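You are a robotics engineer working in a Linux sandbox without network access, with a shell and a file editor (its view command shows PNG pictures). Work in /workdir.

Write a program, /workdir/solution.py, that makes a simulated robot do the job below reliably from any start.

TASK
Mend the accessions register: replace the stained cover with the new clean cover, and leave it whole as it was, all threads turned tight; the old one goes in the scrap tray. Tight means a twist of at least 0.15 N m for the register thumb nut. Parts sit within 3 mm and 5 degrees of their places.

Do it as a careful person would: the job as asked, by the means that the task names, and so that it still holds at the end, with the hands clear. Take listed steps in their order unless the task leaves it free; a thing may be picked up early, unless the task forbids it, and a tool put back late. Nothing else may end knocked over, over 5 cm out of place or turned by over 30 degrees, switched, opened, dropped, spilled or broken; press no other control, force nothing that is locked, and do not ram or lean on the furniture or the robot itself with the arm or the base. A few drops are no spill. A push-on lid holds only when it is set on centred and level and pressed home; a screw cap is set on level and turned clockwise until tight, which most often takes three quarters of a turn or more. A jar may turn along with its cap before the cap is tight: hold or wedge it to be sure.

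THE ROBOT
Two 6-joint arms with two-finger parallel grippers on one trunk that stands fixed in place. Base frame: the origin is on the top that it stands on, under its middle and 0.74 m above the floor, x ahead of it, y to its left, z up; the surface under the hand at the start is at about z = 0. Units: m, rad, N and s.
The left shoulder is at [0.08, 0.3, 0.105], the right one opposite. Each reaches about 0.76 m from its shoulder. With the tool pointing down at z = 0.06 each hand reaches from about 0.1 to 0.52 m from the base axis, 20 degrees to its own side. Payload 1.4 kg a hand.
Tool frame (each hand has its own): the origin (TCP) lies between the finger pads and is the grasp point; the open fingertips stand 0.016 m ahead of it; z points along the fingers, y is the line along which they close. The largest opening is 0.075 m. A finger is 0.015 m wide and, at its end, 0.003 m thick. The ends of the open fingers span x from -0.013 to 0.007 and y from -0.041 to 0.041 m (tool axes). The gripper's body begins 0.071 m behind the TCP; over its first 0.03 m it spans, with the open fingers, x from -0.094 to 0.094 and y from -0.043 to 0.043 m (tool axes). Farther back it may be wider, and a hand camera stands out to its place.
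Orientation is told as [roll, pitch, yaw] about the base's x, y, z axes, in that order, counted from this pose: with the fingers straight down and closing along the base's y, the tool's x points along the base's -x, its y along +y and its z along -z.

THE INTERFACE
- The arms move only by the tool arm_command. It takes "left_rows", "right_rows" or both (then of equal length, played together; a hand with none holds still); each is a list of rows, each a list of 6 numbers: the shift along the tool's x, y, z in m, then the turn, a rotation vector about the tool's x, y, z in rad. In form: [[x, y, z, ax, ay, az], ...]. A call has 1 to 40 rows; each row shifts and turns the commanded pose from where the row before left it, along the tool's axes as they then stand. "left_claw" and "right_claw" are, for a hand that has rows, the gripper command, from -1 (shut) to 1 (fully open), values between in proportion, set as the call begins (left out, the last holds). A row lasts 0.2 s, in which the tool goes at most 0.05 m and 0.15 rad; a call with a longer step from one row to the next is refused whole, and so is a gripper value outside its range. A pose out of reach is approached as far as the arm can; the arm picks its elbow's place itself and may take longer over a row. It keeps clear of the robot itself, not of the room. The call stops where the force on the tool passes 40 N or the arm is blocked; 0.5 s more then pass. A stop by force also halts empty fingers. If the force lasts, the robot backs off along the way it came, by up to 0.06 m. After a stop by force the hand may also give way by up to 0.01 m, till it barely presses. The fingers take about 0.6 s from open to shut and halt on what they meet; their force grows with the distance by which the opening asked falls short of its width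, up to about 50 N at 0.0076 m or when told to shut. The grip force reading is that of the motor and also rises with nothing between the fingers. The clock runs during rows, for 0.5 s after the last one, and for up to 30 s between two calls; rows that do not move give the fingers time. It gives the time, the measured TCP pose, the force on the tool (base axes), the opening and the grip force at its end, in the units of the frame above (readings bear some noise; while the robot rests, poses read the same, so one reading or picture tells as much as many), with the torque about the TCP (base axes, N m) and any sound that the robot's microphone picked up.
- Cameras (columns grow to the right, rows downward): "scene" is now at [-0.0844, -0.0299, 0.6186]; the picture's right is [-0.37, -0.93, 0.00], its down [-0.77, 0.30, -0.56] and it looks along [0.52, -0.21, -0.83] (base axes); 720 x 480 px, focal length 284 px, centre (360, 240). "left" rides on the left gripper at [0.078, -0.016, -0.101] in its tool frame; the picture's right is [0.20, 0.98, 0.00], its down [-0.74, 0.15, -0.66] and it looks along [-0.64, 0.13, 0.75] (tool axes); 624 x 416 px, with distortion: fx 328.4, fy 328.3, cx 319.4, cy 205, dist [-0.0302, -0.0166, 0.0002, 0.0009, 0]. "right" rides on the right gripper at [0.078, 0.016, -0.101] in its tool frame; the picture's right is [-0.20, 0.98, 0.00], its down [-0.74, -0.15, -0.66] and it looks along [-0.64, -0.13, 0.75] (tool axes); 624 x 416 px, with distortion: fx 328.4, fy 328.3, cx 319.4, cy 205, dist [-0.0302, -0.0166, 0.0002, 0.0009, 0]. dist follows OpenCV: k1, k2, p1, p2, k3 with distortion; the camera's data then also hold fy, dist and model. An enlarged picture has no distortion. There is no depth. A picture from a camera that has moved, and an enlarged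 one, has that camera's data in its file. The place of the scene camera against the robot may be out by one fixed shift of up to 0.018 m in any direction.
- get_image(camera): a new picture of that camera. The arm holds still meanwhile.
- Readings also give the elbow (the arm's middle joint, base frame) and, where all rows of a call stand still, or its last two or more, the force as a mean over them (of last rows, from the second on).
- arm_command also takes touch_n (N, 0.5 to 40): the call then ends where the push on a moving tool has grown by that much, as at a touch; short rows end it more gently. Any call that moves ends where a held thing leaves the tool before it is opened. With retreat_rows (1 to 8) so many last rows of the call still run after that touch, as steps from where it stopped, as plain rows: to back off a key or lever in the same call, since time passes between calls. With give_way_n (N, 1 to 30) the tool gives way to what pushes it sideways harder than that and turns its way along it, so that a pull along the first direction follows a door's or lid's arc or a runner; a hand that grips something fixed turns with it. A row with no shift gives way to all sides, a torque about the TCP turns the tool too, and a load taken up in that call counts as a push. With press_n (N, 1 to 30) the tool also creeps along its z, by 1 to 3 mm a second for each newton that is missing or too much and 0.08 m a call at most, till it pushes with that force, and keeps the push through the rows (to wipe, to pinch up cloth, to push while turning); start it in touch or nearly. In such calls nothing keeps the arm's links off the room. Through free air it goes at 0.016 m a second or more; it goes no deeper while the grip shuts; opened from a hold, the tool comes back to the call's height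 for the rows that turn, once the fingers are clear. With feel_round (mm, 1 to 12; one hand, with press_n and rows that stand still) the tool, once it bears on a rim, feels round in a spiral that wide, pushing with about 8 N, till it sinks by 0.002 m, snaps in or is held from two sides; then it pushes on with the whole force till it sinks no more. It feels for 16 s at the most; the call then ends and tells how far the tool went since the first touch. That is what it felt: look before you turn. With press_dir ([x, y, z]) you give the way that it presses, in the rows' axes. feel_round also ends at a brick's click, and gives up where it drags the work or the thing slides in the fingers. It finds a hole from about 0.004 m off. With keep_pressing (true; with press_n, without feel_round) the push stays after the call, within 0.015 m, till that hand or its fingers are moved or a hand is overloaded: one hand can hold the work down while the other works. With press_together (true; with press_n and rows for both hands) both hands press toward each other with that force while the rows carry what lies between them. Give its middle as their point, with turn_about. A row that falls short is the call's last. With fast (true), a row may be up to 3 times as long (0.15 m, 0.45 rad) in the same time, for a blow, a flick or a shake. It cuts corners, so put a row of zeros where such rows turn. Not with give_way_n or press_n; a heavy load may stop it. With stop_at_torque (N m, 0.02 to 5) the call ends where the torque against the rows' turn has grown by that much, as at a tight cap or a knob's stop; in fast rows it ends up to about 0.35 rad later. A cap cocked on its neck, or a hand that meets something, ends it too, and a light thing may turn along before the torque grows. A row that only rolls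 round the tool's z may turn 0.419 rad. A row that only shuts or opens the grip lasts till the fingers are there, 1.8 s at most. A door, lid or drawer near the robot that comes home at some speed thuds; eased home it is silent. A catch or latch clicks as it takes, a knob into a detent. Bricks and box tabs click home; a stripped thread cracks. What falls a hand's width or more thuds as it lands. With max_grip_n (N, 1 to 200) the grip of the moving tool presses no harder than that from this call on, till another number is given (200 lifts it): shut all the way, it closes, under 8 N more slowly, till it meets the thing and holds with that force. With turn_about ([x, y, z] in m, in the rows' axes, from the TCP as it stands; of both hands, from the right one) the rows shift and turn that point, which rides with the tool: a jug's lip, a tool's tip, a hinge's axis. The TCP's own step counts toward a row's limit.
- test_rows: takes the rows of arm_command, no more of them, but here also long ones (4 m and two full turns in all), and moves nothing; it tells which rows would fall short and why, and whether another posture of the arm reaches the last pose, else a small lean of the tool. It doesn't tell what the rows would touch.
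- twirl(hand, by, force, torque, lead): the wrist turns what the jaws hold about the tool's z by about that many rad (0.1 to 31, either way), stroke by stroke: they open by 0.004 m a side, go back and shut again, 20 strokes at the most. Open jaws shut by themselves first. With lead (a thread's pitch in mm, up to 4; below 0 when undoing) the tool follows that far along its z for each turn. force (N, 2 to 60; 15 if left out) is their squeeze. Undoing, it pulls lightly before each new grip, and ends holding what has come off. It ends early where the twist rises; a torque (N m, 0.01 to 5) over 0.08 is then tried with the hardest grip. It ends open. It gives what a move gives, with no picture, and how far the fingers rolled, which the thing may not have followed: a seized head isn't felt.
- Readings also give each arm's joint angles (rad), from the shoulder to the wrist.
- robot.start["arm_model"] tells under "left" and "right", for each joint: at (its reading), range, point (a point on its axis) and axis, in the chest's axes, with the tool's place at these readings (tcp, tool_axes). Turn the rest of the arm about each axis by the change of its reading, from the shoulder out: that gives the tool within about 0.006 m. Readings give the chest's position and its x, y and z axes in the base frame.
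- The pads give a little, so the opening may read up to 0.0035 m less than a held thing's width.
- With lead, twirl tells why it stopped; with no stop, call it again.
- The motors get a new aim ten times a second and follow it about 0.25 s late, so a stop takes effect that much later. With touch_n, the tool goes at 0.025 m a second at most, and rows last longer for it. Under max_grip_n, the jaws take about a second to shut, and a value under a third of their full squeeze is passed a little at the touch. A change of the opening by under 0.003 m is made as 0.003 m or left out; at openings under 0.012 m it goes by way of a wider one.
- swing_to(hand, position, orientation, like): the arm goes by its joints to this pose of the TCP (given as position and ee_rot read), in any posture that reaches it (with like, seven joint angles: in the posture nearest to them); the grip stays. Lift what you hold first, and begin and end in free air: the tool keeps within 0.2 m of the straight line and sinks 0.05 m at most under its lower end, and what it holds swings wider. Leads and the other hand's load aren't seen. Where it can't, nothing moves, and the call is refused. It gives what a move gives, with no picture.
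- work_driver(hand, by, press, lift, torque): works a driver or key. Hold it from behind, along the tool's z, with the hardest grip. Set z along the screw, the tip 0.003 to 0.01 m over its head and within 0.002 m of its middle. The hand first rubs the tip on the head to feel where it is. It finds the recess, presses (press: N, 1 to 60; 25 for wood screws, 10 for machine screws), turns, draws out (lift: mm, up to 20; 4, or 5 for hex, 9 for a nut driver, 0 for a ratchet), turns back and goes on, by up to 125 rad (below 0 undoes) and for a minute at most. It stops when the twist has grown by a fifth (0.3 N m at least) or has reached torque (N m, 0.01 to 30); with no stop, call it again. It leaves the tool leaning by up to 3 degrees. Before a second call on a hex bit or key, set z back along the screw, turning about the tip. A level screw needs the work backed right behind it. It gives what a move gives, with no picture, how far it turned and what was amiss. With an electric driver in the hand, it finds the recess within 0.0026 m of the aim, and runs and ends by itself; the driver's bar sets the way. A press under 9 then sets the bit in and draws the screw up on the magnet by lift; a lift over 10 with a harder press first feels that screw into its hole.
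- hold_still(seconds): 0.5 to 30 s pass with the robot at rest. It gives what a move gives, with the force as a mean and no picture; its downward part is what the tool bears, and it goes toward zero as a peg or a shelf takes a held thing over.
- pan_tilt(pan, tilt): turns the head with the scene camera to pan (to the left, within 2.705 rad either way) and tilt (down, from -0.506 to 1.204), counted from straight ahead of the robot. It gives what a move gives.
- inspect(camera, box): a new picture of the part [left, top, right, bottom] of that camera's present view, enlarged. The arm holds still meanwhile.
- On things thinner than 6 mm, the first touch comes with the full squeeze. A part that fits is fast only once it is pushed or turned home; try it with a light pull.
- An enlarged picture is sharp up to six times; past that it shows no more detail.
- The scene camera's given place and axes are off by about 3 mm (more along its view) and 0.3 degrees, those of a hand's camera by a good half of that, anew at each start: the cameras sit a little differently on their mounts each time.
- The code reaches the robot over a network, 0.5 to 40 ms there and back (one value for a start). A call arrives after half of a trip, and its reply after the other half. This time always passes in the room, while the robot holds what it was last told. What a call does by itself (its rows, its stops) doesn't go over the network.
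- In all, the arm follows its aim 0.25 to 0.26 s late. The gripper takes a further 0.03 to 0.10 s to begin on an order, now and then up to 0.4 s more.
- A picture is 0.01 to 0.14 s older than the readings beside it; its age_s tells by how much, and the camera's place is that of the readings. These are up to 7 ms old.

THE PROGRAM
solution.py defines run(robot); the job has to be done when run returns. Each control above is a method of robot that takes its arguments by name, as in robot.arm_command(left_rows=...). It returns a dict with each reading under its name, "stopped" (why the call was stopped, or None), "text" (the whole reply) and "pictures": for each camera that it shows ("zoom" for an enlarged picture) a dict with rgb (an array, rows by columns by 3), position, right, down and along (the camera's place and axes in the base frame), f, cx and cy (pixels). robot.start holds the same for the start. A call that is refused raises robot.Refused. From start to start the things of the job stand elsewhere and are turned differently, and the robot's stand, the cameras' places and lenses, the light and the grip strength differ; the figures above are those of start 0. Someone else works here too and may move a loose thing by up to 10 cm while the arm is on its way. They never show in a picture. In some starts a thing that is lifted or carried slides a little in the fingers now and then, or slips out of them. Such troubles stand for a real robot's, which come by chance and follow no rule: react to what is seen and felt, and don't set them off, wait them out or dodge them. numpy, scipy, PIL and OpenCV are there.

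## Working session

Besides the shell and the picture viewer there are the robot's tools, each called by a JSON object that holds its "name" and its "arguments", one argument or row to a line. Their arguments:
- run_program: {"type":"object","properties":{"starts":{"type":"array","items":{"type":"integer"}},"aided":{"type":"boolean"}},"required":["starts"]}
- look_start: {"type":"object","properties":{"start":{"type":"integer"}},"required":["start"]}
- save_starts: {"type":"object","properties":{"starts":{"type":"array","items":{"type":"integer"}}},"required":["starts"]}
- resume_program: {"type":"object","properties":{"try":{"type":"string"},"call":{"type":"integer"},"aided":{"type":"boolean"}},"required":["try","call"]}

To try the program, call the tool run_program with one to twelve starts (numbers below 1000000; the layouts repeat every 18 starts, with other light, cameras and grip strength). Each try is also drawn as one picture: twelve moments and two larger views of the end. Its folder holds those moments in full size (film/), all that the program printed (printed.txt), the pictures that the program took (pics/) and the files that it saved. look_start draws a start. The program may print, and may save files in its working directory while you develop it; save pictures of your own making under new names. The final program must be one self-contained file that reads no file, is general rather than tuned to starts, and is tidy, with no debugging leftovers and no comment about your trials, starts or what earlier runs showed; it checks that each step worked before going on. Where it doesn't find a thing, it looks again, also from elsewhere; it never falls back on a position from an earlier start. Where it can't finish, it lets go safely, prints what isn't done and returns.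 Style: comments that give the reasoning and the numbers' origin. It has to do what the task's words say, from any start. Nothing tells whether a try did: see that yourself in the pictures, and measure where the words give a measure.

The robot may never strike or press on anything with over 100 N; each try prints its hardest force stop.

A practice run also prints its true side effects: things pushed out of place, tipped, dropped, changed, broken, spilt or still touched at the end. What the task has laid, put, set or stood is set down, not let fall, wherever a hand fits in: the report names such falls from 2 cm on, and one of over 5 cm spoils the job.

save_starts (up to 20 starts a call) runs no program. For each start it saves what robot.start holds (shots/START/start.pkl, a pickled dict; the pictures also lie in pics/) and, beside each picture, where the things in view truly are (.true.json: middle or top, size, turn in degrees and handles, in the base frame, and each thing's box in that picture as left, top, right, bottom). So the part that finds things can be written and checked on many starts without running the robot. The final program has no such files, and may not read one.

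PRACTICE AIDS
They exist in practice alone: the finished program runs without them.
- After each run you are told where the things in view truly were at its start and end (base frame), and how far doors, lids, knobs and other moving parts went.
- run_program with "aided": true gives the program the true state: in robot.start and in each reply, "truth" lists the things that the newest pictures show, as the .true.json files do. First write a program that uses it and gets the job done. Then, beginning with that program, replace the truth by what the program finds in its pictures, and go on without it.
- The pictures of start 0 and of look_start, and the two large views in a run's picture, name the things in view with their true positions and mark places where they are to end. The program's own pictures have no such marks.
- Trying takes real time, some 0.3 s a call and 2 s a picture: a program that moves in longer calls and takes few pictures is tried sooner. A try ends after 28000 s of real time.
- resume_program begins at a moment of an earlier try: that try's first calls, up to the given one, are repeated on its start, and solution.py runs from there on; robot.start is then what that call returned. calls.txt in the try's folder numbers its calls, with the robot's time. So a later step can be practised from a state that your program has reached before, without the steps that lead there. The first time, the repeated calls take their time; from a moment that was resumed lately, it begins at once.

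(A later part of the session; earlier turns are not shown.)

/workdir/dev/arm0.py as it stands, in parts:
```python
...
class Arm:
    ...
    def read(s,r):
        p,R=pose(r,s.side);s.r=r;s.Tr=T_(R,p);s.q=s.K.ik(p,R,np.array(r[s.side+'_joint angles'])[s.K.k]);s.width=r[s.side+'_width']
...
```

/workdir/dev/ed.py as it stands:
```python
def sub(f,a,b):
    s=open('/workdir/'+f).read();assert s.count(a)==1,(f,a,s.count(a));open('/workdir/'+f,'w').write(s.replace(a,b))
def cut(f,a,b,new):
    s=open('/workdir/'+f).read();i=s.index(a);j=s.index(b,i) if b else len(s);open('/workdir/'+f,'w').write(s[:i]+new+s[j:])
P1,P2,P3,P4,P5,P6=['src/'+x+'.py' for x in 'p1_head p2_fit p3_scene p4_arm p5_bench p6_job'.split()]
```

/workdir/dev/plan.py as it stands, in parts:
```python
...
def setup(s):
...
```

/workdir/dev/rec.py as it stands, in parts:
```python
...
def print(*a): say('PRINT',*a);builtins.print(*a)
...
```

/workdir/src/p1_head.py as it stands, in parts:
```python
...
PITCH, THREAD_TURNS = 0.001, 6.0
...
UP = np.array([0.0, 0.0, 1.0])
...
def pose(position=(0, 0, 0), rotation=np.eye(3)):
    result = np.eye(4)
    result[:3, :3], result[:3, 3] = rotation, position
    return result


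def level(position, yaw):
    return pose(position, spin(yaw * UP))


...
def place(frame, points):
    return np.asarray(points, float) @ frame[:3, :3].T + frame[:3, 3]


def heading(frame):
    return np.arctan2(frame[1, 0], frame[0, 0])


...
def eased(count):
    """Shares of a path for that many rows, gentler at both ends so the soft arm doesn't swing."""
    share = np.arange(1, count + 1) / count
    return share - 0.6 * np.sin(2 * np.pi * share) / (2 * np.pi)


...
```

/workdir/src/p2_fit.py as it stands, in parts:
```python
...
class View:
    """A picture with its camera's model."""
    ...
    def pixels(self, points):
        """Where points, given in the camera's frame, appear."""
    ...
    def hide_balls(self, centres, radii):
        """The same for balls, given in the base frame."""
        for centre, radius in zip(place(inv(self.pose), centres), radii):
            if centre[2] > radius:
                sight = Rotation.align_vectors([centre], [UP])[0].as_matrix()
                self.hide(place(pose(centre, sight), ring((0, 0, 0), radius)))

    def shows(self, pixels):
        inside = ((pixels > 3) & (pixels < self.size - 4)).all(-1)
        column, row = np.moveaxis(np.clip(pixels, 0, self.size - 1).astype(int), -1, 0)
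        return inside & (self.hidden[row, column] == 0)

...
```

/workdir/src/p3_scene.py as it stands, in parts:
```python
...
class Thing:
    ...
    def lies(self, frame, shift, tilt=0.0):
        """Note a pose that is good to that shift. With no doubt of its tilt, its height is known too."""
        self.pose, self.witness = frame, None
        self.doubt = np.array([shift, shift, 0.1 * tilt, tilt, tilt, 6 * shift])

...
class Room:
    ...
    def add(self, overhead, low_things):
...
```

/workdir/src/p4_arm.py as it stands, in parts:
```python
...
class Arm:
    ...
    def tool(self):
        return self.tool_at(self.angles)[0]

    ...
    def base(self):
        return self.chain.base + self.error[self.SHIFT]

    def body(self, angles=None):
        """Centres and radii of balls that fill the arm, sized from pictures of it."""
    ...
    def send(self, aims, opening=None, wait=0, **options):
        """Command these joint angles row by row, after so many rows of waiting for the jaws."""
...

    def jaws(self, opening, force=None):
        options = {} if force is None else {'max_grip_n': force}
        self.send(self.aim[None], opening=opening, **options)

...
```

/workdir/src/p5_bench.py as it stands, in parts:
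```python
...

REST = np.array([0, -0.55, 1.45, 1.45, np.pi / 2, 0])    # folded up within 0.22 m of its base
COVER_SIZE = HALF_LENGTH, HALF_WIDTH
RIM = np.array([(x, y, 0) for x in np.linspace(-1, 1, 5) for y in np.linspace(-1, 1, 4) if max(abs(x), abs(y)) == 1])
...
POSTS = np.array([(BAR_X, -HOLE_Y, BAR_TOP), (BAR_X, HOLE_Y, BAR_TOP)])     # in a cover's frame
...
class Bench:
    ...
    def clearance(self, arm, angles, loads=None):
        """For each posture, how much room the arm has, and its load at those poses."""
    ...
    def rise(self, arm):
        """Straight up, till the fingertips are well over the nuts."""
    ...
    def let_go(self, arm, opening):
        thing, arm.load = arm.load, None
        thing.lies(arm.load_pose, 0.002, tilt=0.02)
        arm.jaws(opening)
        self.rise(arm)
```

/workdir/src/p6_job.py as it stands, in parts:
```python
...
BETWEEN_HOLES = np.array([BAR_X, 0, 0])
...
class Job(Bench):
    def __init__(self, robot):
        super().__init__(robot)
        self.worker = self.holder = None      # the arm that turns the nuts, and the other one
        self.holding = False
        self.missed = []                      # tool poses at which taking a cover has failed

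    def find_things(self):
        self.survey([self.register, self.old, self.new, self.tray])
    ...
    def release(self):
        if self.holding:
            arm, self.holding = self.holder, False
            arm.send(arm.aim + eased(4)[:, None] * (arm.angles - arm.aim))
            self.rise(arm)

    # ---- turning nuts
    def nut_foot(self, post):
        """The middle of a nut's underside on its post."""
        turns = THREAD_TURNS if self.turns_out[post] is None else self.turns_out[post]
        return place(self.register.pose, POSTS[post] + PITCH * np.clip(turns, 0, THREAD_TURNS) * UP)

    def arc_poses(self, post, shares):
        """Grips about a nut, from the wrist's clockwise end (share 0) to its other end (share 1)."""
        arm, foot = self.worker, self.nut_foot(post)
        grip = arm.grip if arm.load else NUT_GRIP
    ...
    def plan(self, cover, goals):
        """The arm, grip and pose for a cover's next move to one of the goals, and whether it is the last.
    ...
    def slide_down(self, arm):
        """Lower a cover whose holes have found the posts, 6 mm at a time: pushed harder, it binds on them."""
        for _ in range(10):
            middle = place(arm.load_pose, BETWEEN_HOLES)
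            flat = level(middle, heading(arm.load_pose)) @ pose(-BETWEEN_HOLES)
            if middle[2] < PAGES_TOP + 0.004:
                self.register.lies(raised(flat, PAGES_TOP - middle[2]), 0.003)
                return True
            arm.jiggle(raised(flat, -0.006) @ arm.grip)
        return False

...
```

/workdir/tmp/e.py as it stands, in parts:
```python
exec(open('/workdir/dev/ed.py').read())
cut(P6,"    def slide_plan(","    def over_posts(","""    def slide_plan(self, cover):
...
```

```bash
cd /workdir && cat src/p2_fit.py src/p3_scene.py
```

```text
# --------------------------------------------------------------- fitting outlines to pictures

class View:
    """A picture with its camera's model."""

    def __init__(self, picture):
        self.image = picture['rgb'].astype(np.float32)
        self.size = np.array(self.image.shape[1::-1])
        axes = np.array([picture['right'], picture['down'], picture['along']]).T
        self.pose = pose(picture['position'], Rotation.from_matrix(axes).as_matrix())
        self.focal = np.array([picture['f'], picture.get('fy', picture['f'])])
        # The given centre counts from the picture's corner, OpenCV from a pixel's middle.
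        self.centre = np.array([picture['cx'], picture['cy']]) - 0.5
        self.distortion = picture.get('dist')
        self.hidden = np.zeros(self.image.shape[:2], np.uint8)

    def pixels(self, points):
        """Where points, given in the camera's frame, appear."""
        depth = np.maximum(points[..., 2], 1e-3)
        x, y = points[..., 0] / depth, points[..., 1] / depth
        if self.distortion is not None:
            k1, k2, p1, p2, k3 = self.distortion
            r2 = np.minimum(x * x + y * y, 2.0)       # the polynomial folds back far outside
            gain = 1 + r2 * (k1 + r2 * (k2 + r2 * k3))
            x, y = (x * gain + 2 * p1 * x * y + p2 * (r2 + 2 * x * x),
                    y * gain + p1 * (r2 + 2 * y * y) + 2 * p2 * x * y)
        return np.stack([x, y], -1) * self.focal + self.centre

    def box(self, point, width):
        """A part of the picture, that many pixels wide, about a point in the camera's frame."""
        size = np.array([width, width * 2 // 3])
        corner = np.clip(self.pixels(point) - size / 2, 0, self.size - size).astype(int)
        return np.r_[corner, corner + size].tolist()

    def hide(self, points):
        """Mark what lies behind a convex body, given in the camera's frame, as unseen."""
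        outline = np.clip(self.pixels(points), -5000, 5000).astype(np.int32)
        cv2.fillConvexPoly(self.hidden, cv2.convexHull(outline), 1)

    def hide_balls(self, centres, radii):
        """The same for balls, given in the base frame."""
        for centre, radius in zip(place(inv(self.pose), centres), radii):
            if centre[2] > radius:
                sight = Rotation.align_vectors([centre], [UP])[0].as_matrix()
                self.hide(place(pose(centre, sight), ring((0, 0, 0), radius)))

    def shows(self, pixels):
        inside = ((pixels > 3) & (pixels < self.size - 4)).all(-1)
        column, row = np.moveaxis(np.clip(pixels, 0, self.size - 1).astype(int), -1, 0)
        return inside & (self.hidden[row, column] == 0)

    def colours(self, pixels):
        pixels = pixels.astype(np.float32)
        return cv2.remap(self.image, pixels[..., 0], pixels[..., 1], cv2.INTER_LINEAR,
                         borderMode=cv2.BORDER_REPLICATE)


# Each kind of edge weighs red, green and blue so that the sum rises from inside to outside.
# Polished brass mirrors its surroundings, so on it any change of colour counts.
STEP, THIN_LINE, ANY_CHANGE = 0, 1, 2
GOLD_LINE = (0, 1, 0, THIN_LINE)
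BOARD_EDGE = (-0.3, 1, -0.7, STEP)
BAR_EDGE = (1, 0, -0.3, STEP)
PAPER_EDGE = (0, 0, -1, STEP)
POST_EDGE = (0, 0, 1, STEP)
TO_DARKER = (-0.33, -0.33, -0.33, STEP)
TO_BRIGHTER = (0.33, 0.33, 0.33, STEP)
BRASS_EDGE = (0, 0, 0, ANY_CHANGE)


def line(start, end, outward, kind, step=0.004):
    """Samples of a straight edge, each a row of point, direction, outward side and kind."""
    start, end = np.array(start, float), np.array(end, float)
    count = int(norm(end - start) / step)
    points = np.linspace(start, end, count + 2)[1:-1]
    return np.c_[points, np.tile(np.r_[(end - start) / norm(end - start), outward, kind], (count, 1))]


def circle(centre, radius, kind, count=20):
    outward = ring((0, 0, 0), 1, count)
    return np.c_[centre + radius * outward, np.cross(UP, outward), outward, np.tile(kind, (count, 1))]


def cover_edges(eye, on_register=False):
    """The edges of a cover that show from that eye, which is given in the cover's frame."""
    long, wide, inner = HALF_LENGTH, HALF_WIDTH, BAR_X + BAR_HALF
    edges = [line((x, -GOLD_Y, BOARD), (x, GOLD_Y, BOARD), (1, 0, 0), GOLD_LINE) for x in GOLD_X]
    for side in (-1, 1):
        y, outward, facing = side * wide, (0, side, 0), side * eye[1] > wide
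        edges.append(line((GOLD_X[0], side * GOLD_Y, BOARD), (GOLD_X[1], side * GOLD_Y, BOARD),
                          outward, GOLD_LINE))
        edges.append(line((-long, y, BAR_TOP), (inner, y, BAR_TOP), outward,
                          TO_DARKER if facing else BAR_EDGE, 0.003))
        # Where a side of the register faces the eye, its pages blur the board's outline.
        if not (facing and on_register):
            z = 0 if facing else BOARD
            edges.append(line((inner + 0.007, y, z), (long, y, z), outward, BOARD_EDGE))
        if not on_register:
            edges.append(circle(np.array([BAR_X, side * HOLE_Y, BAR_TOP]), HOLE_RADIUS, TO_BRIGHTER))
    if not (eye[0] > long and on_register):
        z = 0 if eye[0] > long else BOARD
        edges.append(line((long, -wide, z), (long, wide, z), (1, 0, 0), BOARD_EDGE))
    for x, foot, outward in ((-long, 0, -1), (inner, BOARD, 1)):
        facing = outward * (eye[0] - x) > 0
        edges.append(line((x, -wide, BAR_TOP), (x, wide, BAR_TOP), (outward, 0, 0),
                          TO_DARKER if facing else BAR_EDGE))
        if facing:
            edges.append(line((x, -wide, foot), (x, wide, foot), (outward, 0, 0), BAR_EDGE))
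    return np.vstack(edges)


def register_edges(eye):
    return cover_edges(eye, on_register=True)


def page_edges(eye):
    """The bare register: the outline of its top page, and those of its posts and their tips."""
    edges = [line((x, -PAGE_Y, 0), (x, PAGE_Y, 0), (outward, 0, 0), PAPER_EDGE, 0.003)
             for x, outward in zip(PAGE_X, (-1, 1))]
    for side in (-1, 1):
        y, foot = side * PAGE_Y, np.array([BAR_X, side * HOLE_Y, 0])
        tip, toward = foot + (POST_TOP - PAGES_TOP) * UP, (eye - foot) * [1, 1, 0] / norm((eye - foot)[:2])
        edges.append(line((PAGE_X[0], y, 0), (PAGE_X[1], y, 0), (0, side, 0), PAPER_EDGE, 0.003))
        edges.append(circle(tip, TIP_RADIUS, TO_DARKER))
        base = circle(foot, POST_RADIUS, POST_EDGE, 32)
        edges.append(base[base[:, 6:9] @ toward > 0.3])
        for outward in (np.cross(UP, toward), np.cross(toward, UP)):
            aside = POST_RADIUS * outward
            edges.append(line(foot + aside, tip + aside - POST_CONE * UP, outward, POST_EDGE, 0.002))
    return np.vstack(edges)


def nut_edges(eye):
    """The nut's top face, which ends at the roots of the knurl, its bore, and its near foot."""
    top = NUT_HEIGHT * UP
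    foot = circle(NUT_HUB * UP, NUT_RADIUS, BRASS_EDGE, 48)
    facing = (foot[:, 6:8] * (eye - foot[:, :3])[:, :2]).sum(1) > 0.3 * norm(eye[:2])
    return np.vstack([circle(top, NUT_FACE, BRASS_EDGE, 48), circle(top, BORE_RADIUS, BRASS_EDGE, 32), foot[facing]])


def finger_edges(eye, width):
    """The dark fingers against whatever is behind them, in the tool's frame."""
    edges = []
    for side in (-1, 1):
        corners = (FINGER_OUTLINE + (0, width / 2, 0)) * (1, side, 1)
        edges += [line(start, end, side * np.cross(eye - start, end - start), TO_BRIGHTER, 0.002)
                  for start, end in zip(corners, corners[1:])]
    return np.vstack(edges)


def find_edges(view, frame, edges, reach):
    """Seek each sample's edge across its direction, up to that many pixels to either side."""
    points = place(frame, edges[:, :3])
    pixels = view.pixels(points)
    along = view.pixels(place(frame, edges[:, :3] + 1e-4 * edges[:, 3:6])) - pixels
    along /= norm(along, axis=1)[:, None] + 1e-12
    across = np.c_[-along[:, 1], along[:, 0]]
    outward = ((view.pixels(place(frame, edges[:, :3] + 1e-4 * edges[:, 6:9])) - pixels) * across).sum(1)
    across *= np.sign(outward)[:, None]
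    offsets = np.arange(-reach - 5, reach + 6)
    track = pixels[:, None] + offsets[:, None] * across[:, None]
    profile = np.mean([view.colours(track + shift * along[:, None]) for shift in (-1.5, 0, 1.5)], 0)
    # The square root evens out the grain between dark and bright places.
    profile = np.sqrt(profile + 4)
    signal = (profile * edges[:, None, 9:12]).sum(-1)
    half_line = max(1.0, 5 * np.median(abs(outward)))          # 0.5 mm, in pixels
    response = np.choose(edges[:, 12:].astype(int), [
        2.5 * gaussian_filter1d(signal, 1.0, order=1),
        -2 * half_line ** 2 * gaussian_filter1d(signal, half_line, order=2),
        2.5 * norm(gaussian_filter1d(profile, 1.2, axis=1, order=1), axis=-1)])[:, 4:-4]
    before, here, after = response[:, :-2], response[:, 1:-1], response[:, 2:]
    score = np.where((here >= before) & (here > after), here, 0) * (1 - 0.5 * (offsets[5:-5] / reach) ** 2)
    best = np.arange(len(edges)), score.argmax(1)
    bend = np.minimum(before[best] - 2 * here[best] + after[best], -1e-9)
    shift = np.clip(best[1] - reach + 0.5 * (before[best] - after[best]) / bend, -reach, reach)
    found = pixels + shift[:, None] * across
    seen = (points[:, 2] > 0.02) & view.shows(pixels)
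    return found, across, seen, seen & view.shows(found) & (score[best] > 0.45)


class Fit:
    """The pose in the camera's frame at which a model's edges lie best on a picture.

    The doubt is the covariance of the shift and turn away from the guess. It holds the fit
    wherever the visible edges don't, and tells how far to seek.
    """

    def __init__(self, view, model, guess, doubt, tries=1):
        starts = np.random.default_rng(0).multivariate_normal(np.zeros(6), doubt, tries)
        starts[0] = 0
        blur = np.sqrt(np.trace(doubt[:3, :3]) + 0.05 ** 2 * np.trace(doubt[3:, 3:]))
        widest = np.clip(1.5 * blur * view.focal[0] / norm(guess[:3, 3]), 5, 20)
        reaches = [reach for reach in (20, 14, 10, 7, 5, 3, 3) if reach <= widest]
        results = [self.descend(view, model, guess, inv(doubt), twist, reaches) for twist in starts]
        _, self.twist, self.doubt, matched, seen = max(results, key=lambda result: result[0])
        self.pose = nudged(guess, self.twist)
        # Lengthwise and crosswise edges must both agree, or a thing that has been pushed along
        # one of its sides would pass.
        self.matched = len(matched)
        self.share = min(np.sum(abs(matched[:, 3 + axis]) > 0.7) / max(np.sum(abs(seen[:, 3 + axis]) > 0.7), 16)
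                         for axis in (0, 1))
        self.convincing = self.matched >= 35 and self.share > 0.4

    @staticmethod
    def descend(view, model, guess, prior, twist, reaches):
        for reach in reaches:
            frame = nudged(guess, twist)
            edges = model(inv(frame)[:3, 3])
            found, across, seen, sharp = find_edges(view, frame, edges, reach)
            found, across = found[sharp], across[sharp]
            for step in range(5):
                frame = nudged(guess, twist)
                points = place(frame, edges[sharp, :3])
                miss = ((view.pixels(points) - found) * across).sum(1)
                slope = across * view.focal / points[:, 2:]
                slope = np.c_[slope, -(slope * points[:, :2]).sum(1) / points[:, 2]]
                jacobian = np.c_[slope, np.cross(points - frame[:3, 3], slope)]
                # Stray edges fade out as the scale shrinks. Neighbouring samples share their
                # errors, so three of them count as one.
                scale = max(0.6 * reach / (1 + 0.6 * step), 0.7)
                weight = 1 / (3 * scale ** 2 * (1 + (miss / scale) ** 2) ** 2)
                certainty = jacobian.T @ (jacobian * weight[:, None]) + prior
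                twist = twist - np.linalg.solve(certainty, jacobian.T @ (weight * miss) + prior @ twist)
        merit = np.sum(1 / (1 + miss ** 2)) - twist @ prior @ twist
        return merit, twist, inv(certainty), edges[sharp][abs(miss) < 1.5], edges[seen]


# ------------------------------------------------------------------ finding things from above

CELL = 0.004
GRID = np.dstack(np.meshgrid(np.arange(-0.24, 0.84, CELL), np.arange(-0.76, 0.76, CELL), indexing='ij'))


def cells(points):
    """The grid's row and column under each point."""
    index = np.rint((points[..., :2] - GRID[0, 0]) / CELL).astype(int)
    return tuple(np.moveaxis(np.clip(index, 0, np.array(GRID.shape[:2]) - 1), -1, 0))


def outside(points, half_length, half_width):
    """How far points lie outside a rectangle about the origin; negative within."""
    return np.maximum(abs(points[..., 0]) - half_length, abs(points[..., 1]) - half_width)


class Overhead:
    """A picture redrawn as seen from straight above, true for things at one height.

    Its cells are sorted by their colour relative to the table's wood, which cancels the light
    and the camera's tint. The limits lie between the log ratios measured on the parts.
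    """

    def __init__(self, view, height):
        points = place(inv(view.pose), np.dstack([GRID, np.full(GRID.shape[:2], height)]))
        pixels = view.pixels(points)
        self.seen = view.shows(pixels) & (points[..., 2] > 0.05)
        colour = np.log(view.colours(pixels) + 4)
        # Most of what is orange in front of the robot is the table.
        orange = (np.diff(colour) < -0.15).all(-1) & (outside(GRID - (0.25, 0), 0.25, 0.5) < 0)
        wood = np.median(colour[self.seen & orange], axis=0)
        red, green, blue = np.moveaxis(colour - wood, -1, 0)
        redness, yellowness = red - green, green - blue
        grey = (redness < -0.19) & (yellowness < -0.2)
        self.wood = (abs(redness) < 0.12) & (abs(yellowness) < 0.16) & (green > -1.1)
        self.red = (redness > 0.2) & (yellowness < -0.15)
        self.stain = (abs(redness - 0.02) < 0.18) & (yellowness < -0.18) & (green > -0.5)
        self.black = (redness < -0.1) & (yellowness < -0.2) & (green < -0.4)
        self.grey = grey & (green > -0.6) & (green < 0.3)
        self.white = grey & (green >= 0.3)
        self.brass = (yellowness > 0.22) & (redness < 0.3)

    def match(self, pattern, turn):
        """The pose at which a pattern agrees best with the colours, and how well (1 is perfect).

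        A pattern is a list of a region, the cells that speak for it, and those against it.
        Hidden cells count for nothing. The yaws are searched coarsely, then finely.
        """
        reach = np.arange(-46, 47) * CELL
        local = np.dstack(np.meshgrid(reach, reach, indexing='ij'))
        votes = [(self.seen * (1.0 * pro - contra)).astype(np.float32) for _, pro, contra in pattern]

        def best_at(yaw):
            points = local @ spin(yaw * UP)[:2, :2]
            weights = [region(points).astype(np.float32) for region, _, _ in pattern]
            score = sum(cv2.filter2D(vote, -1, weight / weight.sum(), borderType=cv2.BORDER_CONSTANT)
                        for vote, weight in zip(votes, weights)) / len(pattern)
            cell = np.unravel_index(score.argmax(), score.shape)
            return score[cell], yaw, *GRID[cell]

        coarse = max(best_at(yaw) for yaw in np.arange(0, turn, np.radians(10)))
        score, yaw, x, y = max(best_at(coarse[1] + step) for step in np.radians(np.arange(-6, 6.1, 1.5)))
        return level((x, y, 0), yaw), score

    def find_cover(self, stained):
        def bar(points):
            return outside(points - (BAR_X, 0), BAR_HALF, HALF_WIDTH) < 0

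        def red_part(points):
            return outside(points - (-0.066, 0), 0.009, HALF_WIDTH) < 0

        def telling_part(points):          # where the old cover has its stain
            return outside(points - (0.04, -0.015), 0.055, 0.05) < 0

        def board(points):
            return outside(points - (BAR_HALF, 0), HALF_LENGTH - BAR_HALF, HALF_WIDTH) < 0

        def surround(points):
            return abs(outside(points, HALF_LENGTH, HALF_WIDTH) - 0.015) < 0.008

        telling, cloth = self.stain if stained else self.red, self.red | self.stain
        # The leaflet shows covers too, but on white paper.
        return self.match([(bar, self.black, ~self.black & ~self.brass),
                           (red_part, self.red, ~self.red), (telling_part, telling, ~telling),
                           (board, cloth, ~cloth),
                           (surround, self.wood | self.grey, 3 * self.white + self.red)], 2 * np.pi)

    def find_pages(self):
        def page(points):
            return outside(points, HALF_LENGTH, PAGE_Y) < 0

        def surround(points):
            return abs(outside(points, HALF_LENGTH, PAGE_Y) - 0.015) < 0.012

        return self.match([(page, self.white, ~self.white), (surround, ~self.white, 3 * self.white)], np.pi)

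    def find_nuts(self, least):
        """The middles of patches with that share of brass. A nut has 0.5 to 0.9; print and posts are thinner."""
        share = cv2.GaussianBlur((self.seen & self.brass).astype(np.float32), (0, 0), 0.5 * NUT_RADIUS / CELL)
        centres = cv2.connectedComponentsWithStats((share > least).astype(np.uint8))[3][1:]
        return GRID[0, 0] + CELL * centres[:, ::-1]

    def find_tray(self):
        def rim(points):
            return abs(outside(points, *TRAY_HALF) + 0.012) < 0.012

        def surround(points):
            return abs(outside(points, *TRAY_HALF) - 0.012) < 0.012

        metal = self.grey | self.black | self.white
        return self.match([(rim, metal, self.wood), (surround, self.wood, metal)], np.pi)


class Thing:
    """A part of the job: where it is believed to be, and how surely."""

    def __init__(self, name, edges, half_size):
        self.name, self.edges, self.half_size = name, edges, half_size
        self.pose = self.doubt = self.witness = None

    def lies(self, frame, shift, tilt=0.0):
        """Note a pose that is good to that shift. With no doubt of its tilt, its height is known too."""
        self.pose, self.witness = frame, None
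        self.doubt = np.array([shift, shift, 0.1 * tilt, tilt, tilt, 6 * shift])

    def corners(self, margin):
        """Points whose hull holds a cover or a nut, in its own frame."""
        length, width = np.add(self.half_size, margin)
        if length == width:
            return np.vstack([ring(z * UP, width) for z in (0, NUT_HEIGHT)])
        return np.vstack([box_corners((-length, length), (-width, width), (0, BOARD)),
                          box_corners((-length, BAR_X + BAR_HALF), (-width, width), (BAR_TOP,))])

    def distance(self, points):
        """How far points, seen from above, lie outside its outline."""
        return outside((points[..., :2] - self.pose[:2, 3]) @ self.pose[:2, :2], *self.half_size)


class Room:
    """Where the table is, and where something tall stands on it: the leaflet, by its white paper."""

    LEAN = 0.35          # the leaflet leans back by 0.5 m per m; only part of that is counted on

    def __init__(self):
        self.table = np.zeros(GRID.shape[:2], bool)
        self.tall = np.zeros(GRID.shape[:2], np.uint8)
        self.distance = np.ones(GRID.shape[:2])

    def add(self, overhead, low_things):
        low = np.any([thing.distance(GRID) < 0.01 for thing in low_things], axis=0)
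        self.table |= binary_fill_holes(binary_closing(overhead.seen & overhead.wood | low, iterations=3))
        paper = binary_closing(overhead.seen & overhead.white & ~low, iterations=2)
        for outline in cv2.findContours(paper.astype(np.uint8), cv2.RETR_EXTERNAL, cv2.CHAIN_APPROX_SIMPLE)[0]:
            if cv2.contourArea(outline) * CELL ** 2 > 0.01:
                cv2.fillConvexPoly(self.tall, cv2.convexHull(outline), 1)
        if self.tall.any():
            self.distance = CELL * (distance_transform_edt(1 - self.tall) - distance_transform_edt(self.tall))

    def clearance(self, points):
        return self.distance[cells(points)] + self.LEAN * points[..., 2]
```

```bash
cd /workdir && cp -r src /tmp/src_035 && python - <<'E'
exec(open('/workdir/dev/ed.py').read())
sub(P6,'''        """The middle of a nut's underside on its post."""
        turns = THREAD_TURNS if self.turns_out[post] is None else self.turns_out[post]
        return place(self.register.pose, POSTS[post] + PITCH * np.clip(turns, 0, THREAD_TURNS) * UP)
''','''        """The middle of a nut's underside on its post.

        A seated nut is reckoned 2 mm too high: tips within 2.5 mm of the bar can catch on it.
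        """
        turns = THREAD_TURNS if self.turns_out[post] is None else self.turns_out[post]
        return place(self.register.pose, POSTS[post] + PITCH * np.clip(turns, 2, THREAD_TURNS) * UP)
''')
sub(P4,'''    def jaws(self, opening, force=None):
''','''    def relax(self):
        """Stop pushing: bring the command back to where the arm is."""
        self.send(self.aim + eased(4)[:, None] * (self.angles - self.aim))

    def jaws(self, opening, force=None):
''')
sub(P6,'''            arm, self.holding = self.holder, False
            arm.send(arm.aim + eased(4)[:, None] * (arm.angles - arm.aim))
            self.rise(arm)
''','''            self.holding = False
            self.holder.relax()
            self.rise(self.holder)
''')
sub(P5,'''        thing, arm.load = arm.load, None
        thing.lies(arm.load_pose, 0.002, tilt=0.02)
        arm.jaws(opening)
''','''        """A hand that still pushed would drop onto the table as it opens."""
        thing, arm.load = arm.load, None
        thing.lies(arm.load_pose, 0.002, tilt=0.02)
        arm.relax()
        arm.jaws(opening)
''')
sub(P5,'''REST = np.array([0, -0.55, 1.45, 1.45, np.pi / 2, 0])    # folded up within 0.22 m of its base
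''','''# Folded up within 0.24 m of its base. Any tighter, the wrist is so near the first axis that the arm drifts round it.
REST = np.array([0, -0.4, 1.55, 1.45, np.pi / 2, 0])
''')
sub(P6,'''            flat = level(middle, heading(arm.load_pose)) @ pose(-BETWEEN_HOLES)
''','''            flat = level(middle, heading(self.register.pose)) @ pose(-BETWEEN_HOLES)
''')
E
cat dev/lib.py | head -30; time python dev/plan.py
```

```text
import glob,pickle,time,json,os,sys
exec(''.join(open(f).read() for f in sorted(glob.glob('/workdir/src/p*.py'))))
np.set_printoptions(precision=3,suppress=True,linewidth=200)
def loadlog(run): return pickle.load(open(f'/workdir/runs/{run}/log.pkl','rb'))
def shot(s): return pickle.load(open(f'/workdir/shots/{s}/start.pkl','rb'))
def shot_truth(s): return json.load(open(glob.glob(f'/workdir/shots/{s}/pics/*scene*.true.json')[0]))['things']
def tpose(things,name): return [level([*t['centre'][:2],t['foot_top_z'][0]],np.radians(t['yaw'])) for t in things if t['name']==name and 'centre' in t]
def montage(ims,cols,name,rgb=True):
    h=max(i.shape[0] for i in ims);w=max(i.shape[1] for i in ims);W=np.zeros((h*((len(ims)+cols-1)//cols),w*cols,3),'u1')
    for k,i in enumerate(ims):
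        if i.ndim==2: i=np.dstack([i]*3)
        W[k//cols*h:k//cols*h+i.shape[0],k%cols*w:k%cols*w+i.shape[1]]=np.clip(i,0,255)
    cv2.imwrite(name,W[...,::-1] if rgb else W)
def draw(view,frame,model,name=None):
    im=view.image.astype('u1');E=model(inv(frame)[:3,3]);found,across,seen,sharp=find_edges(view,frame,E,3);u=view.pixels(place(frame,E[:,:3]))
    good=sharp&(abs(((u-found)*across).sum(1))<1.5)
    for p,s,g in zip(u,seen,good):
        if s: cv2.circle(im,(int(round(p[0])),int(round(p[1]))),1,(0,255,0) if g else (0,128,255),-1)
    if name: cv2.imwrite(name,im[...,::-1])
    return im
class R: pass
0  [r t0.00 y-2 r0.32>0.28 c88 o89] |  [l t0.00 y-2 r0.30>0.42 c48 o101]
1  [r t0.30 y-3 r0.52>0.29 c33 o74] |  [l t0.00 y-2 r0.28>0.39 c15 o103]
2  [r t0.30 y-7 r0.48>0.29 c64 o113] |  [l t0.00 y2 r0.23>0.15 c34 o29 via [0.3  0.33 0.  ] 22] [l t0.00 y-2 r0.16>0.37 c37 o32]
3  [r t0.30 y-7 r0.47>0.29 c60 o113] |  [l t0.00 y-2 r0.14>0.37 c21 o16]
4  [r t0.15 y-0 r0.48>0.29 c43 o85] |  [l t0.00 y-2 r0.27>0.28 c67 o74]
5  [r t0.00 y-2 r0.37>0.28 c56 o79] |  [r t0.15 y-4 r0.48>0.34 c17 o88]
6  [l t0.45 y-9 r0.39>0.52 c36 o160] |  [l t0.00 y-2 r0.27>0.38 c52 o86]
7  [r t0.30 y-7 r0.48>0.29 c72 o113] |  [l t0.00 y-2 r0.36>0.37 c76 o104]
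8  [l t0.30 y-7 r0.20>0.50 c28 o79] |  [l t0.00 y-2 r0.21>0.23 c47 o47]
9  [l t0.45 y-9 r0.29>0.52 c38 o100] |  [l t0.30 y-3 r0.16>0.17 c26 o21 via [0.29 0.42 0.  ] 45] [l t0.00 y-2 r0.17>0.31 c32 o46]
10  [r t0.15 y-4 r0.46>0.29 c40 o111] |  slide [0.06 0.  ] at [0. 0.] [l t0.00 y-2 r0.17>0.34 c36 o40]
11  [l t0.30 y-7 r0.26>0.48 c76 o113] |  [l t0.00 y-2 r0.27>0.29 c56 o78]
12  [r t0.15 y-4 r0.41>0.29 c79 o116] |  slide [0.06 0.  ] at [0. 0.] [l t0.00 y2 r0.19>0.32 c36 o39]
13  [l t0.00 y-2 r0.40>0.37 c61 o102] |  slide [-0.11  0.05] at [0. 0.] [l t0.00 y-2 r0.47>0.38 c118 o113]
14  [l t0.30 y-7 r0.25>0.50 c28 o119] |  [l t0.00 y2 r0.20>0.16 c36 o31 via [0.27 0.43 0.  ] 45] [l t0.00 y-2 r0.16>0.28 c23 o18]
15  [r t0.45 y-9 r0.51>0.29 c33 o105] |  [l t0.00 y-2 r0.41>0.32 c23 o63]
16  [l t0.00 y-2 r0.38>0.39 c56 o104 via [ 0.34 -0.02  0.02] -113] [r t0.00 y2 r0.48>0.29 c57 o89] |  [l t0.00 y-2 r0.19>0.38 c60 o57]
17  [l t0.00 y-2 r0.41>0.37 c52 o112] |  slide [-0.15  0.  ] at [0. 0.] [l t0.00 y-2 r0.43>0.37 c114 o150]
real	0m16.341s
user	0m15.106s
sys	0m0.656s
```

```bash
cd /workdir && cat > dev/restvis.py <<'E'
exec(open('/workdir/dev/plan.py').read().split("if __name__")[0])
for s in range(18):
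    j=setup(s);out=f'{s:2d}'
    for rest in ([0,-0.55,1.45,1.45,np.pi/2,0],REST):
        v=View(j.robot.start['pictures']['scene'])
        for a in j.arms: a.angles=np.array(rest,float)
        for a in j.arms:
            c,r=a.body();v.hide_balls(c[0],r+.006)
        out+=' |'
        for t in (j.register,j.new,j.tray):
            g=np.array([(x,y,0) for x in np.linspace(-1,1,15) for y in np.linspace(-1,1,11)])*(*t.half_size,0)
            out+=' %.2f'%v.shows(v.pixels(place(inv(v.pose)@t.pose,g))).mean()
        out+=' c '+' '.join('%3.0f'%(min(j.clearance(a,(np.array(rest)+[k*.6,0,0,0,0,0])[None])[0] for k in(-1,0,1))*1e3) for a in j.arms)+' z %.3f'%a.tool[2,3]
    print(out)
E
python dev/restvis.py
```

```text
 0 | 1.00 1.00 1.00 c  81  81 z 0.329 | 1.00 1.00 0.96 c  74  74 z 0.274
 1 | 1.00 0.96 1.00 c  81  81 z 0.329 | 1.00 0.96 1.00 c  74  74 z 0.275
 2 | 1.00 1.00 1.00 c  81  81 z 0.329 | 1.00 1.00 1.00 c  74  74 z 0.274
 3 | 1.00 1.00 1.00 c  81  81 z 0.329 | 1.00 1.00 1.00 c  74  74 z 0.275
 4 | 1.00 1.00 1.00 c  81  81 z 0.329 | 1.00 1.00 1.00 c  74  74 z 0.275
 5 | 1.00 1.00 1.00 c  81  81 z 0.329 | 1.00 1.00 1.00 c  74  74 z 0.275
 6 | 1.00 0.97 1.00 c  81  81 z 0.329 | 1.00 0.94 1.00 c  74  74 z 0.274
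 7 | 1.00 1.00 1.00 c  81  81 z 0.329 | 1.00 1.00 1.00 c  74  74 z 0.275
 8 | 1.00 1.00 1.00 c  81  81 z 0.329 | 1.00 1.00 1.00 c  74  74 z 0.275
 9 | 1.00 0.93 1.00 c  81  81 z 0.329 | 1.00 0.92 1.00 c  74  74 z 0.274
10 | 1.00 0.95 1.00 c  81  81 z 0.329 | 1.00 0.95 1.00 c  74  74 z 0.274
11 | 1.00 0.98 1.00 c  81  81 z 0.329 | 1.00 0.97 1.00 c  74  74 z 0.274
12 | 1.00 0.96 1.00 c  81  81 z 0.329 | 1.00 0.96 1.00 c  74  74 z 0.275
13 | 1.00 1.00 1.00 c  81  81 z 0.329 | 1.00 0.93 1.00 c  74  74 z 0.275
14 | 1.00 1.00 1.00 c  81  81 z 0.329 | 1.00 1.00 1.00 c  74  74 z 0.275
15 | 1.00 1.00 1.00 c  81  81 z 0.329 | 1.00 0.96 1.00 c  74  74 z 0.275
16 | 1.00 1.00 1.00 c  81  81 z 0.329 | 1.00 1.00 1.00 c  74  74 z 0.275
17 | 1.00 0.91 1.00 c  81  81 z 0.329 | 1.00 0.57 1.00 c  74  74 z 0.274
```

```bash
cd /workdir && cat src/p*.py > /tmp/s.py && awk 'length>120{print FILENAME": "FNR": "length}' src/p*.py; python -m pyflakes /tmp/s.py 2>&1 | head; python - <<'E'
import re,ast
s=open('/tmp/s.py').read();t=ast.parse(s)
names=set()
for n in ast.walk(t):
    if isinstance(n,(ast.FunctionDef,ast.ClassDef)): names.add(n.name)
    if isinstance(n,ast.Name) and isinstance(n.ctx,ast.Store): names.add(n.id)
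    if isinstance(n,ast.Attribute) and isinstance(n.ctx,ast.Store): names.add(n.attr)
    if isinstance(n,ast.alias): names.add(n.asname or n.name)
    if isinstance(n,ast.arg): names.add(n.arg)
for n in sorted(names):
    if len(re.findall(r'\b'+re.escape(n)+r'\b',s))<2: print('unused',n)
E
cat dev/rec.py dev/e11.py
```

```text
src/p5_bench.py: 149: 122
python3.13: No module named pyflakes
unused run

# ======== development only
import pickle, os, time, traceback, sys
np.set_printoptions(precision=3,suppress=True,linewidth=200)
class Rec:
    def __init__(s,robot): s.robot=robot; s.log=[]; s.start=robot.start; s.note={}; s.Refused=robot.Refused; s.last=robot.start; s.n=0; s.t=robot.start['time']
    def __getattr__(s,name):
        def f(**kw):
            r=getattr(s.robot,name)(**kw);s.n+=1
            s.log.append(dict(name=name,kw=kw,r=r,note=dict(s.note),n=s.n))
            if 'time' in r: s.last=r;s.t=r['time']
            if r.get('stopped'): say('STOP',r['stopped'][:110])
            for k in r:
                if 'reach' in k or 'sound' in k or 'hear' in k or 'leant' in k: say('NOTE',k[:30],str(r[k])[:110])
            return r
        return f
    def save(s): pickle.dump(dict(start=s.start,log=s.log),open('log.pkl','wb'))
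RB=None;OUT=None
def say(*a):
    OUT.write(f'[{RB.n} {RB.t:.0f}] '+' '.join(f'{x:.3f}' if isinstance(x,float) else str(x) for x in a)+'\n');OUT.flush()
def truth(name,r=None): return [level([*t['centre'][:2],t['foot_top_z'][0]],np.radians(t['yaw'])) for t in (r or RB.last).get('truth',[]) if t['name']==name and 'centre' in t]
def draw(view,frame,model,name=None):
    im=view.image.astype('u1');E=model(inv(frame)[:3,3]);found,across,seen,sharp=find_edges(view,frame,E,3);u=view.pixels(place(frame,E[:,:3]))
    good=sharp&(abs(((u-found)*across).sum(1))<1.5)
    for p,s,g in zip(u,seen,good):
        if s: cv2.circle(im,(int(round(p[0])),int(round(p[1]))),1,(0,255,0) if g else (0,128,255),-1)
    if name: cv2.imwrite(name,im[...,::-1])
    return im
_fit=Fit.__init__
def _fit2(s,view,model,guess,doubt,tries=1):
    _fit(s,view,model,guess,doubt,tries)
    say('fit',model.__name__,'OK' if s.convincing else 'FAIL',s.matched,round(s.share,2),(s.twist[:3]*1e3).round(1),np.degrees(s.twist[3:]).round(1))
    draw(view,s.pose,model,f'f{RB.n:03d}.jpg')
Fit.__init__=_fit2
def _trace(cls,names):
    for name in names:
        if not hasattr(cls,name): continue
        def mk(name,f):
            def g(s,*a,**k):
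                say('>',name,*[getattr(x,'side',None) or getattr(x,'name',None) or (x if np.isscalar(x) else '') for x in a]);return f(s,*a,**k)
            return g
        setattr(cls,name,mk(name,getattr(cls,name)))
_trace(Job,'survey hold release reach_nut unscrew park_nut take put_down pick_cover carry draw_near approach start_afresh start_nut tighten screw_down set_down pick_nut slide_down'.split())
_follow=Arm.follow
def _follow2(s,path,touching=False,**o):
    r=_follow(s,path,touching,**o);d=gap(s.tool_at(path[-1])[0],s.tool)
    say('  mv',s.side[0],len(path),'F' if o.get('fast') else '','T' if touching else '','tcp',(s.tool[:3,3]*1e3).round(1),'miss',(d[:3]*1e3).round(1),((s.angles-path[-1])*1e3).round(0).astype(int),'w',round(s.width*1e3,1),'F',s.reading('wrist_force'),'Mz',s.reading('moment')[2]);return r
Arm.follow=_follow2
CK='/workdir/tmp/ck';os.makedirs(CK,exist_ok=True)
def _key(r): return '%.1f_%.4f_%.4f_%.4f'%(r['time'],r['left_position'][0],r['left_position'][1],r['right_position'][1])
class _P(pickle.Pickler):
    def persistent_id(s,o):
        if o is RB: return ('rb',)
        if isinstance(o,type(say)) and o.__name__.endswith('_edges'): return ('g',o.__name__)
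        if isinstance(o,type) and globals().get(o.__name__) is o and o.__name__ in ('Job','Arm','Chain','Room','Thing','View','Nut'): return ('g',o.__name__)
class _U(pickle.Unpickler):
    def persistent_load(s,p): return RB if p[0]=='rb' else globals()[p[1]]
def checkpoint(job,label):
    r=RB.hold_still(seconds=.5);say('CHECKPOINT',label,'call',RB.n)
    _P(open(f'{CK}/{_key(r)}.pkl','wb')).dump((job,label,RB.n,{k:v for k,v in RB.start.items() if k!='pictures'}))
def restore():
    if RB.start['time']==0: return Job(RB),None
    job,label,RB.n,RB.start=_U(open(CK+'/'+min(os.listdir(CK),key=lambda f:norm((np.array(f[:-4].split('_'),float)-np.array(_key(RB.start).split('_'),float))*[.01,1,1,1])),'rb')).load();job.arms[0].other,job.arms[1].other=job.arms[::-1];return job,label
def stages(steps):
    job,label=restore();names=[n for n,_ in steps]
    for n,f in steps[0 if label is None else names.index(label)+1:]:
        say('=====',n);f(job);checkpoint(job,n)
    return job
def run(robot):
    global RB,OUT
    RB=Rec(robot);OUT=open('trace.txt','w')
    try: go()
    except Exception: t='\n'.join(l[:150] for l in traceback.format_exc().split('\n') if l.strip(' ~^') and ' in g' not in l and 'say(' not in l);say(t[-900:]);print(t[-500:])
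    finally: RB.save()
import builtins
def print(*a): say('PRINT',*a);builtins.print(*a)
_ta=Arm.take_aim
def _ta2(s,goal,point):
    n=RB.n;b=s.dip_steps(goal,point);r=_ta(s,goal,point);say('  aim',RB.n-n,(b[3:]*1e3).round(1),'->',(s.dip_steps(goal,point)[3:]*1e3).round(1));return r
Arm.take_aim=_ta2
_ms=Arm.measure
def _ms2(s,thing,view,tries=1):
    r=_ms(s,thing,view,tries)
    if s.load and thing.name=='register': say('  load in register',(place(inv(thing.pose)@s.load_pose,POSTS.mean(0)*[1,1,0] if s.load.half_size[0]>.05 else 0*UP)*1e3).round(1),'tilt',round(np.degrees(tilt_of(s.load_pose)),1))
    return r
Arm.measure=_ms2
def tell():
    T=RB.last.get('truth',[]);say('TRUTH',[(t['name'][-7:],t['centre'],t['yaw'],t['tilt']) for t in T if 'centre' in t and 'leaf' not in t['name']])
def whole(extra=()):
    def step(name):
        def f(j):
            if not j.attempt(getattr(j,name)): j.free_hands();raise Exception('gave up '+name)
        return name,f
    return stages([step(n) for n in 'find_things draw_near_new_cover take_nuts_off scrap_old_cover fit_new_cover put_nuts_on tighten_in_turn check_all'.split()]+list(extra))
_tg=Job.tighten
def _tg2(s,post):
    a=s.turns_out[post];_tg(s,post);say('  TIGHTENED',post,float(a),'->',float(s.turns_out[post]),float(s.twist))
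Job.tighten=_tg2
_co=Job.comes_off
def _co2(s):
    r=_co(s);say('  comes_off',r);return r
Job.comes_off=_co2
def go(): whole()
```

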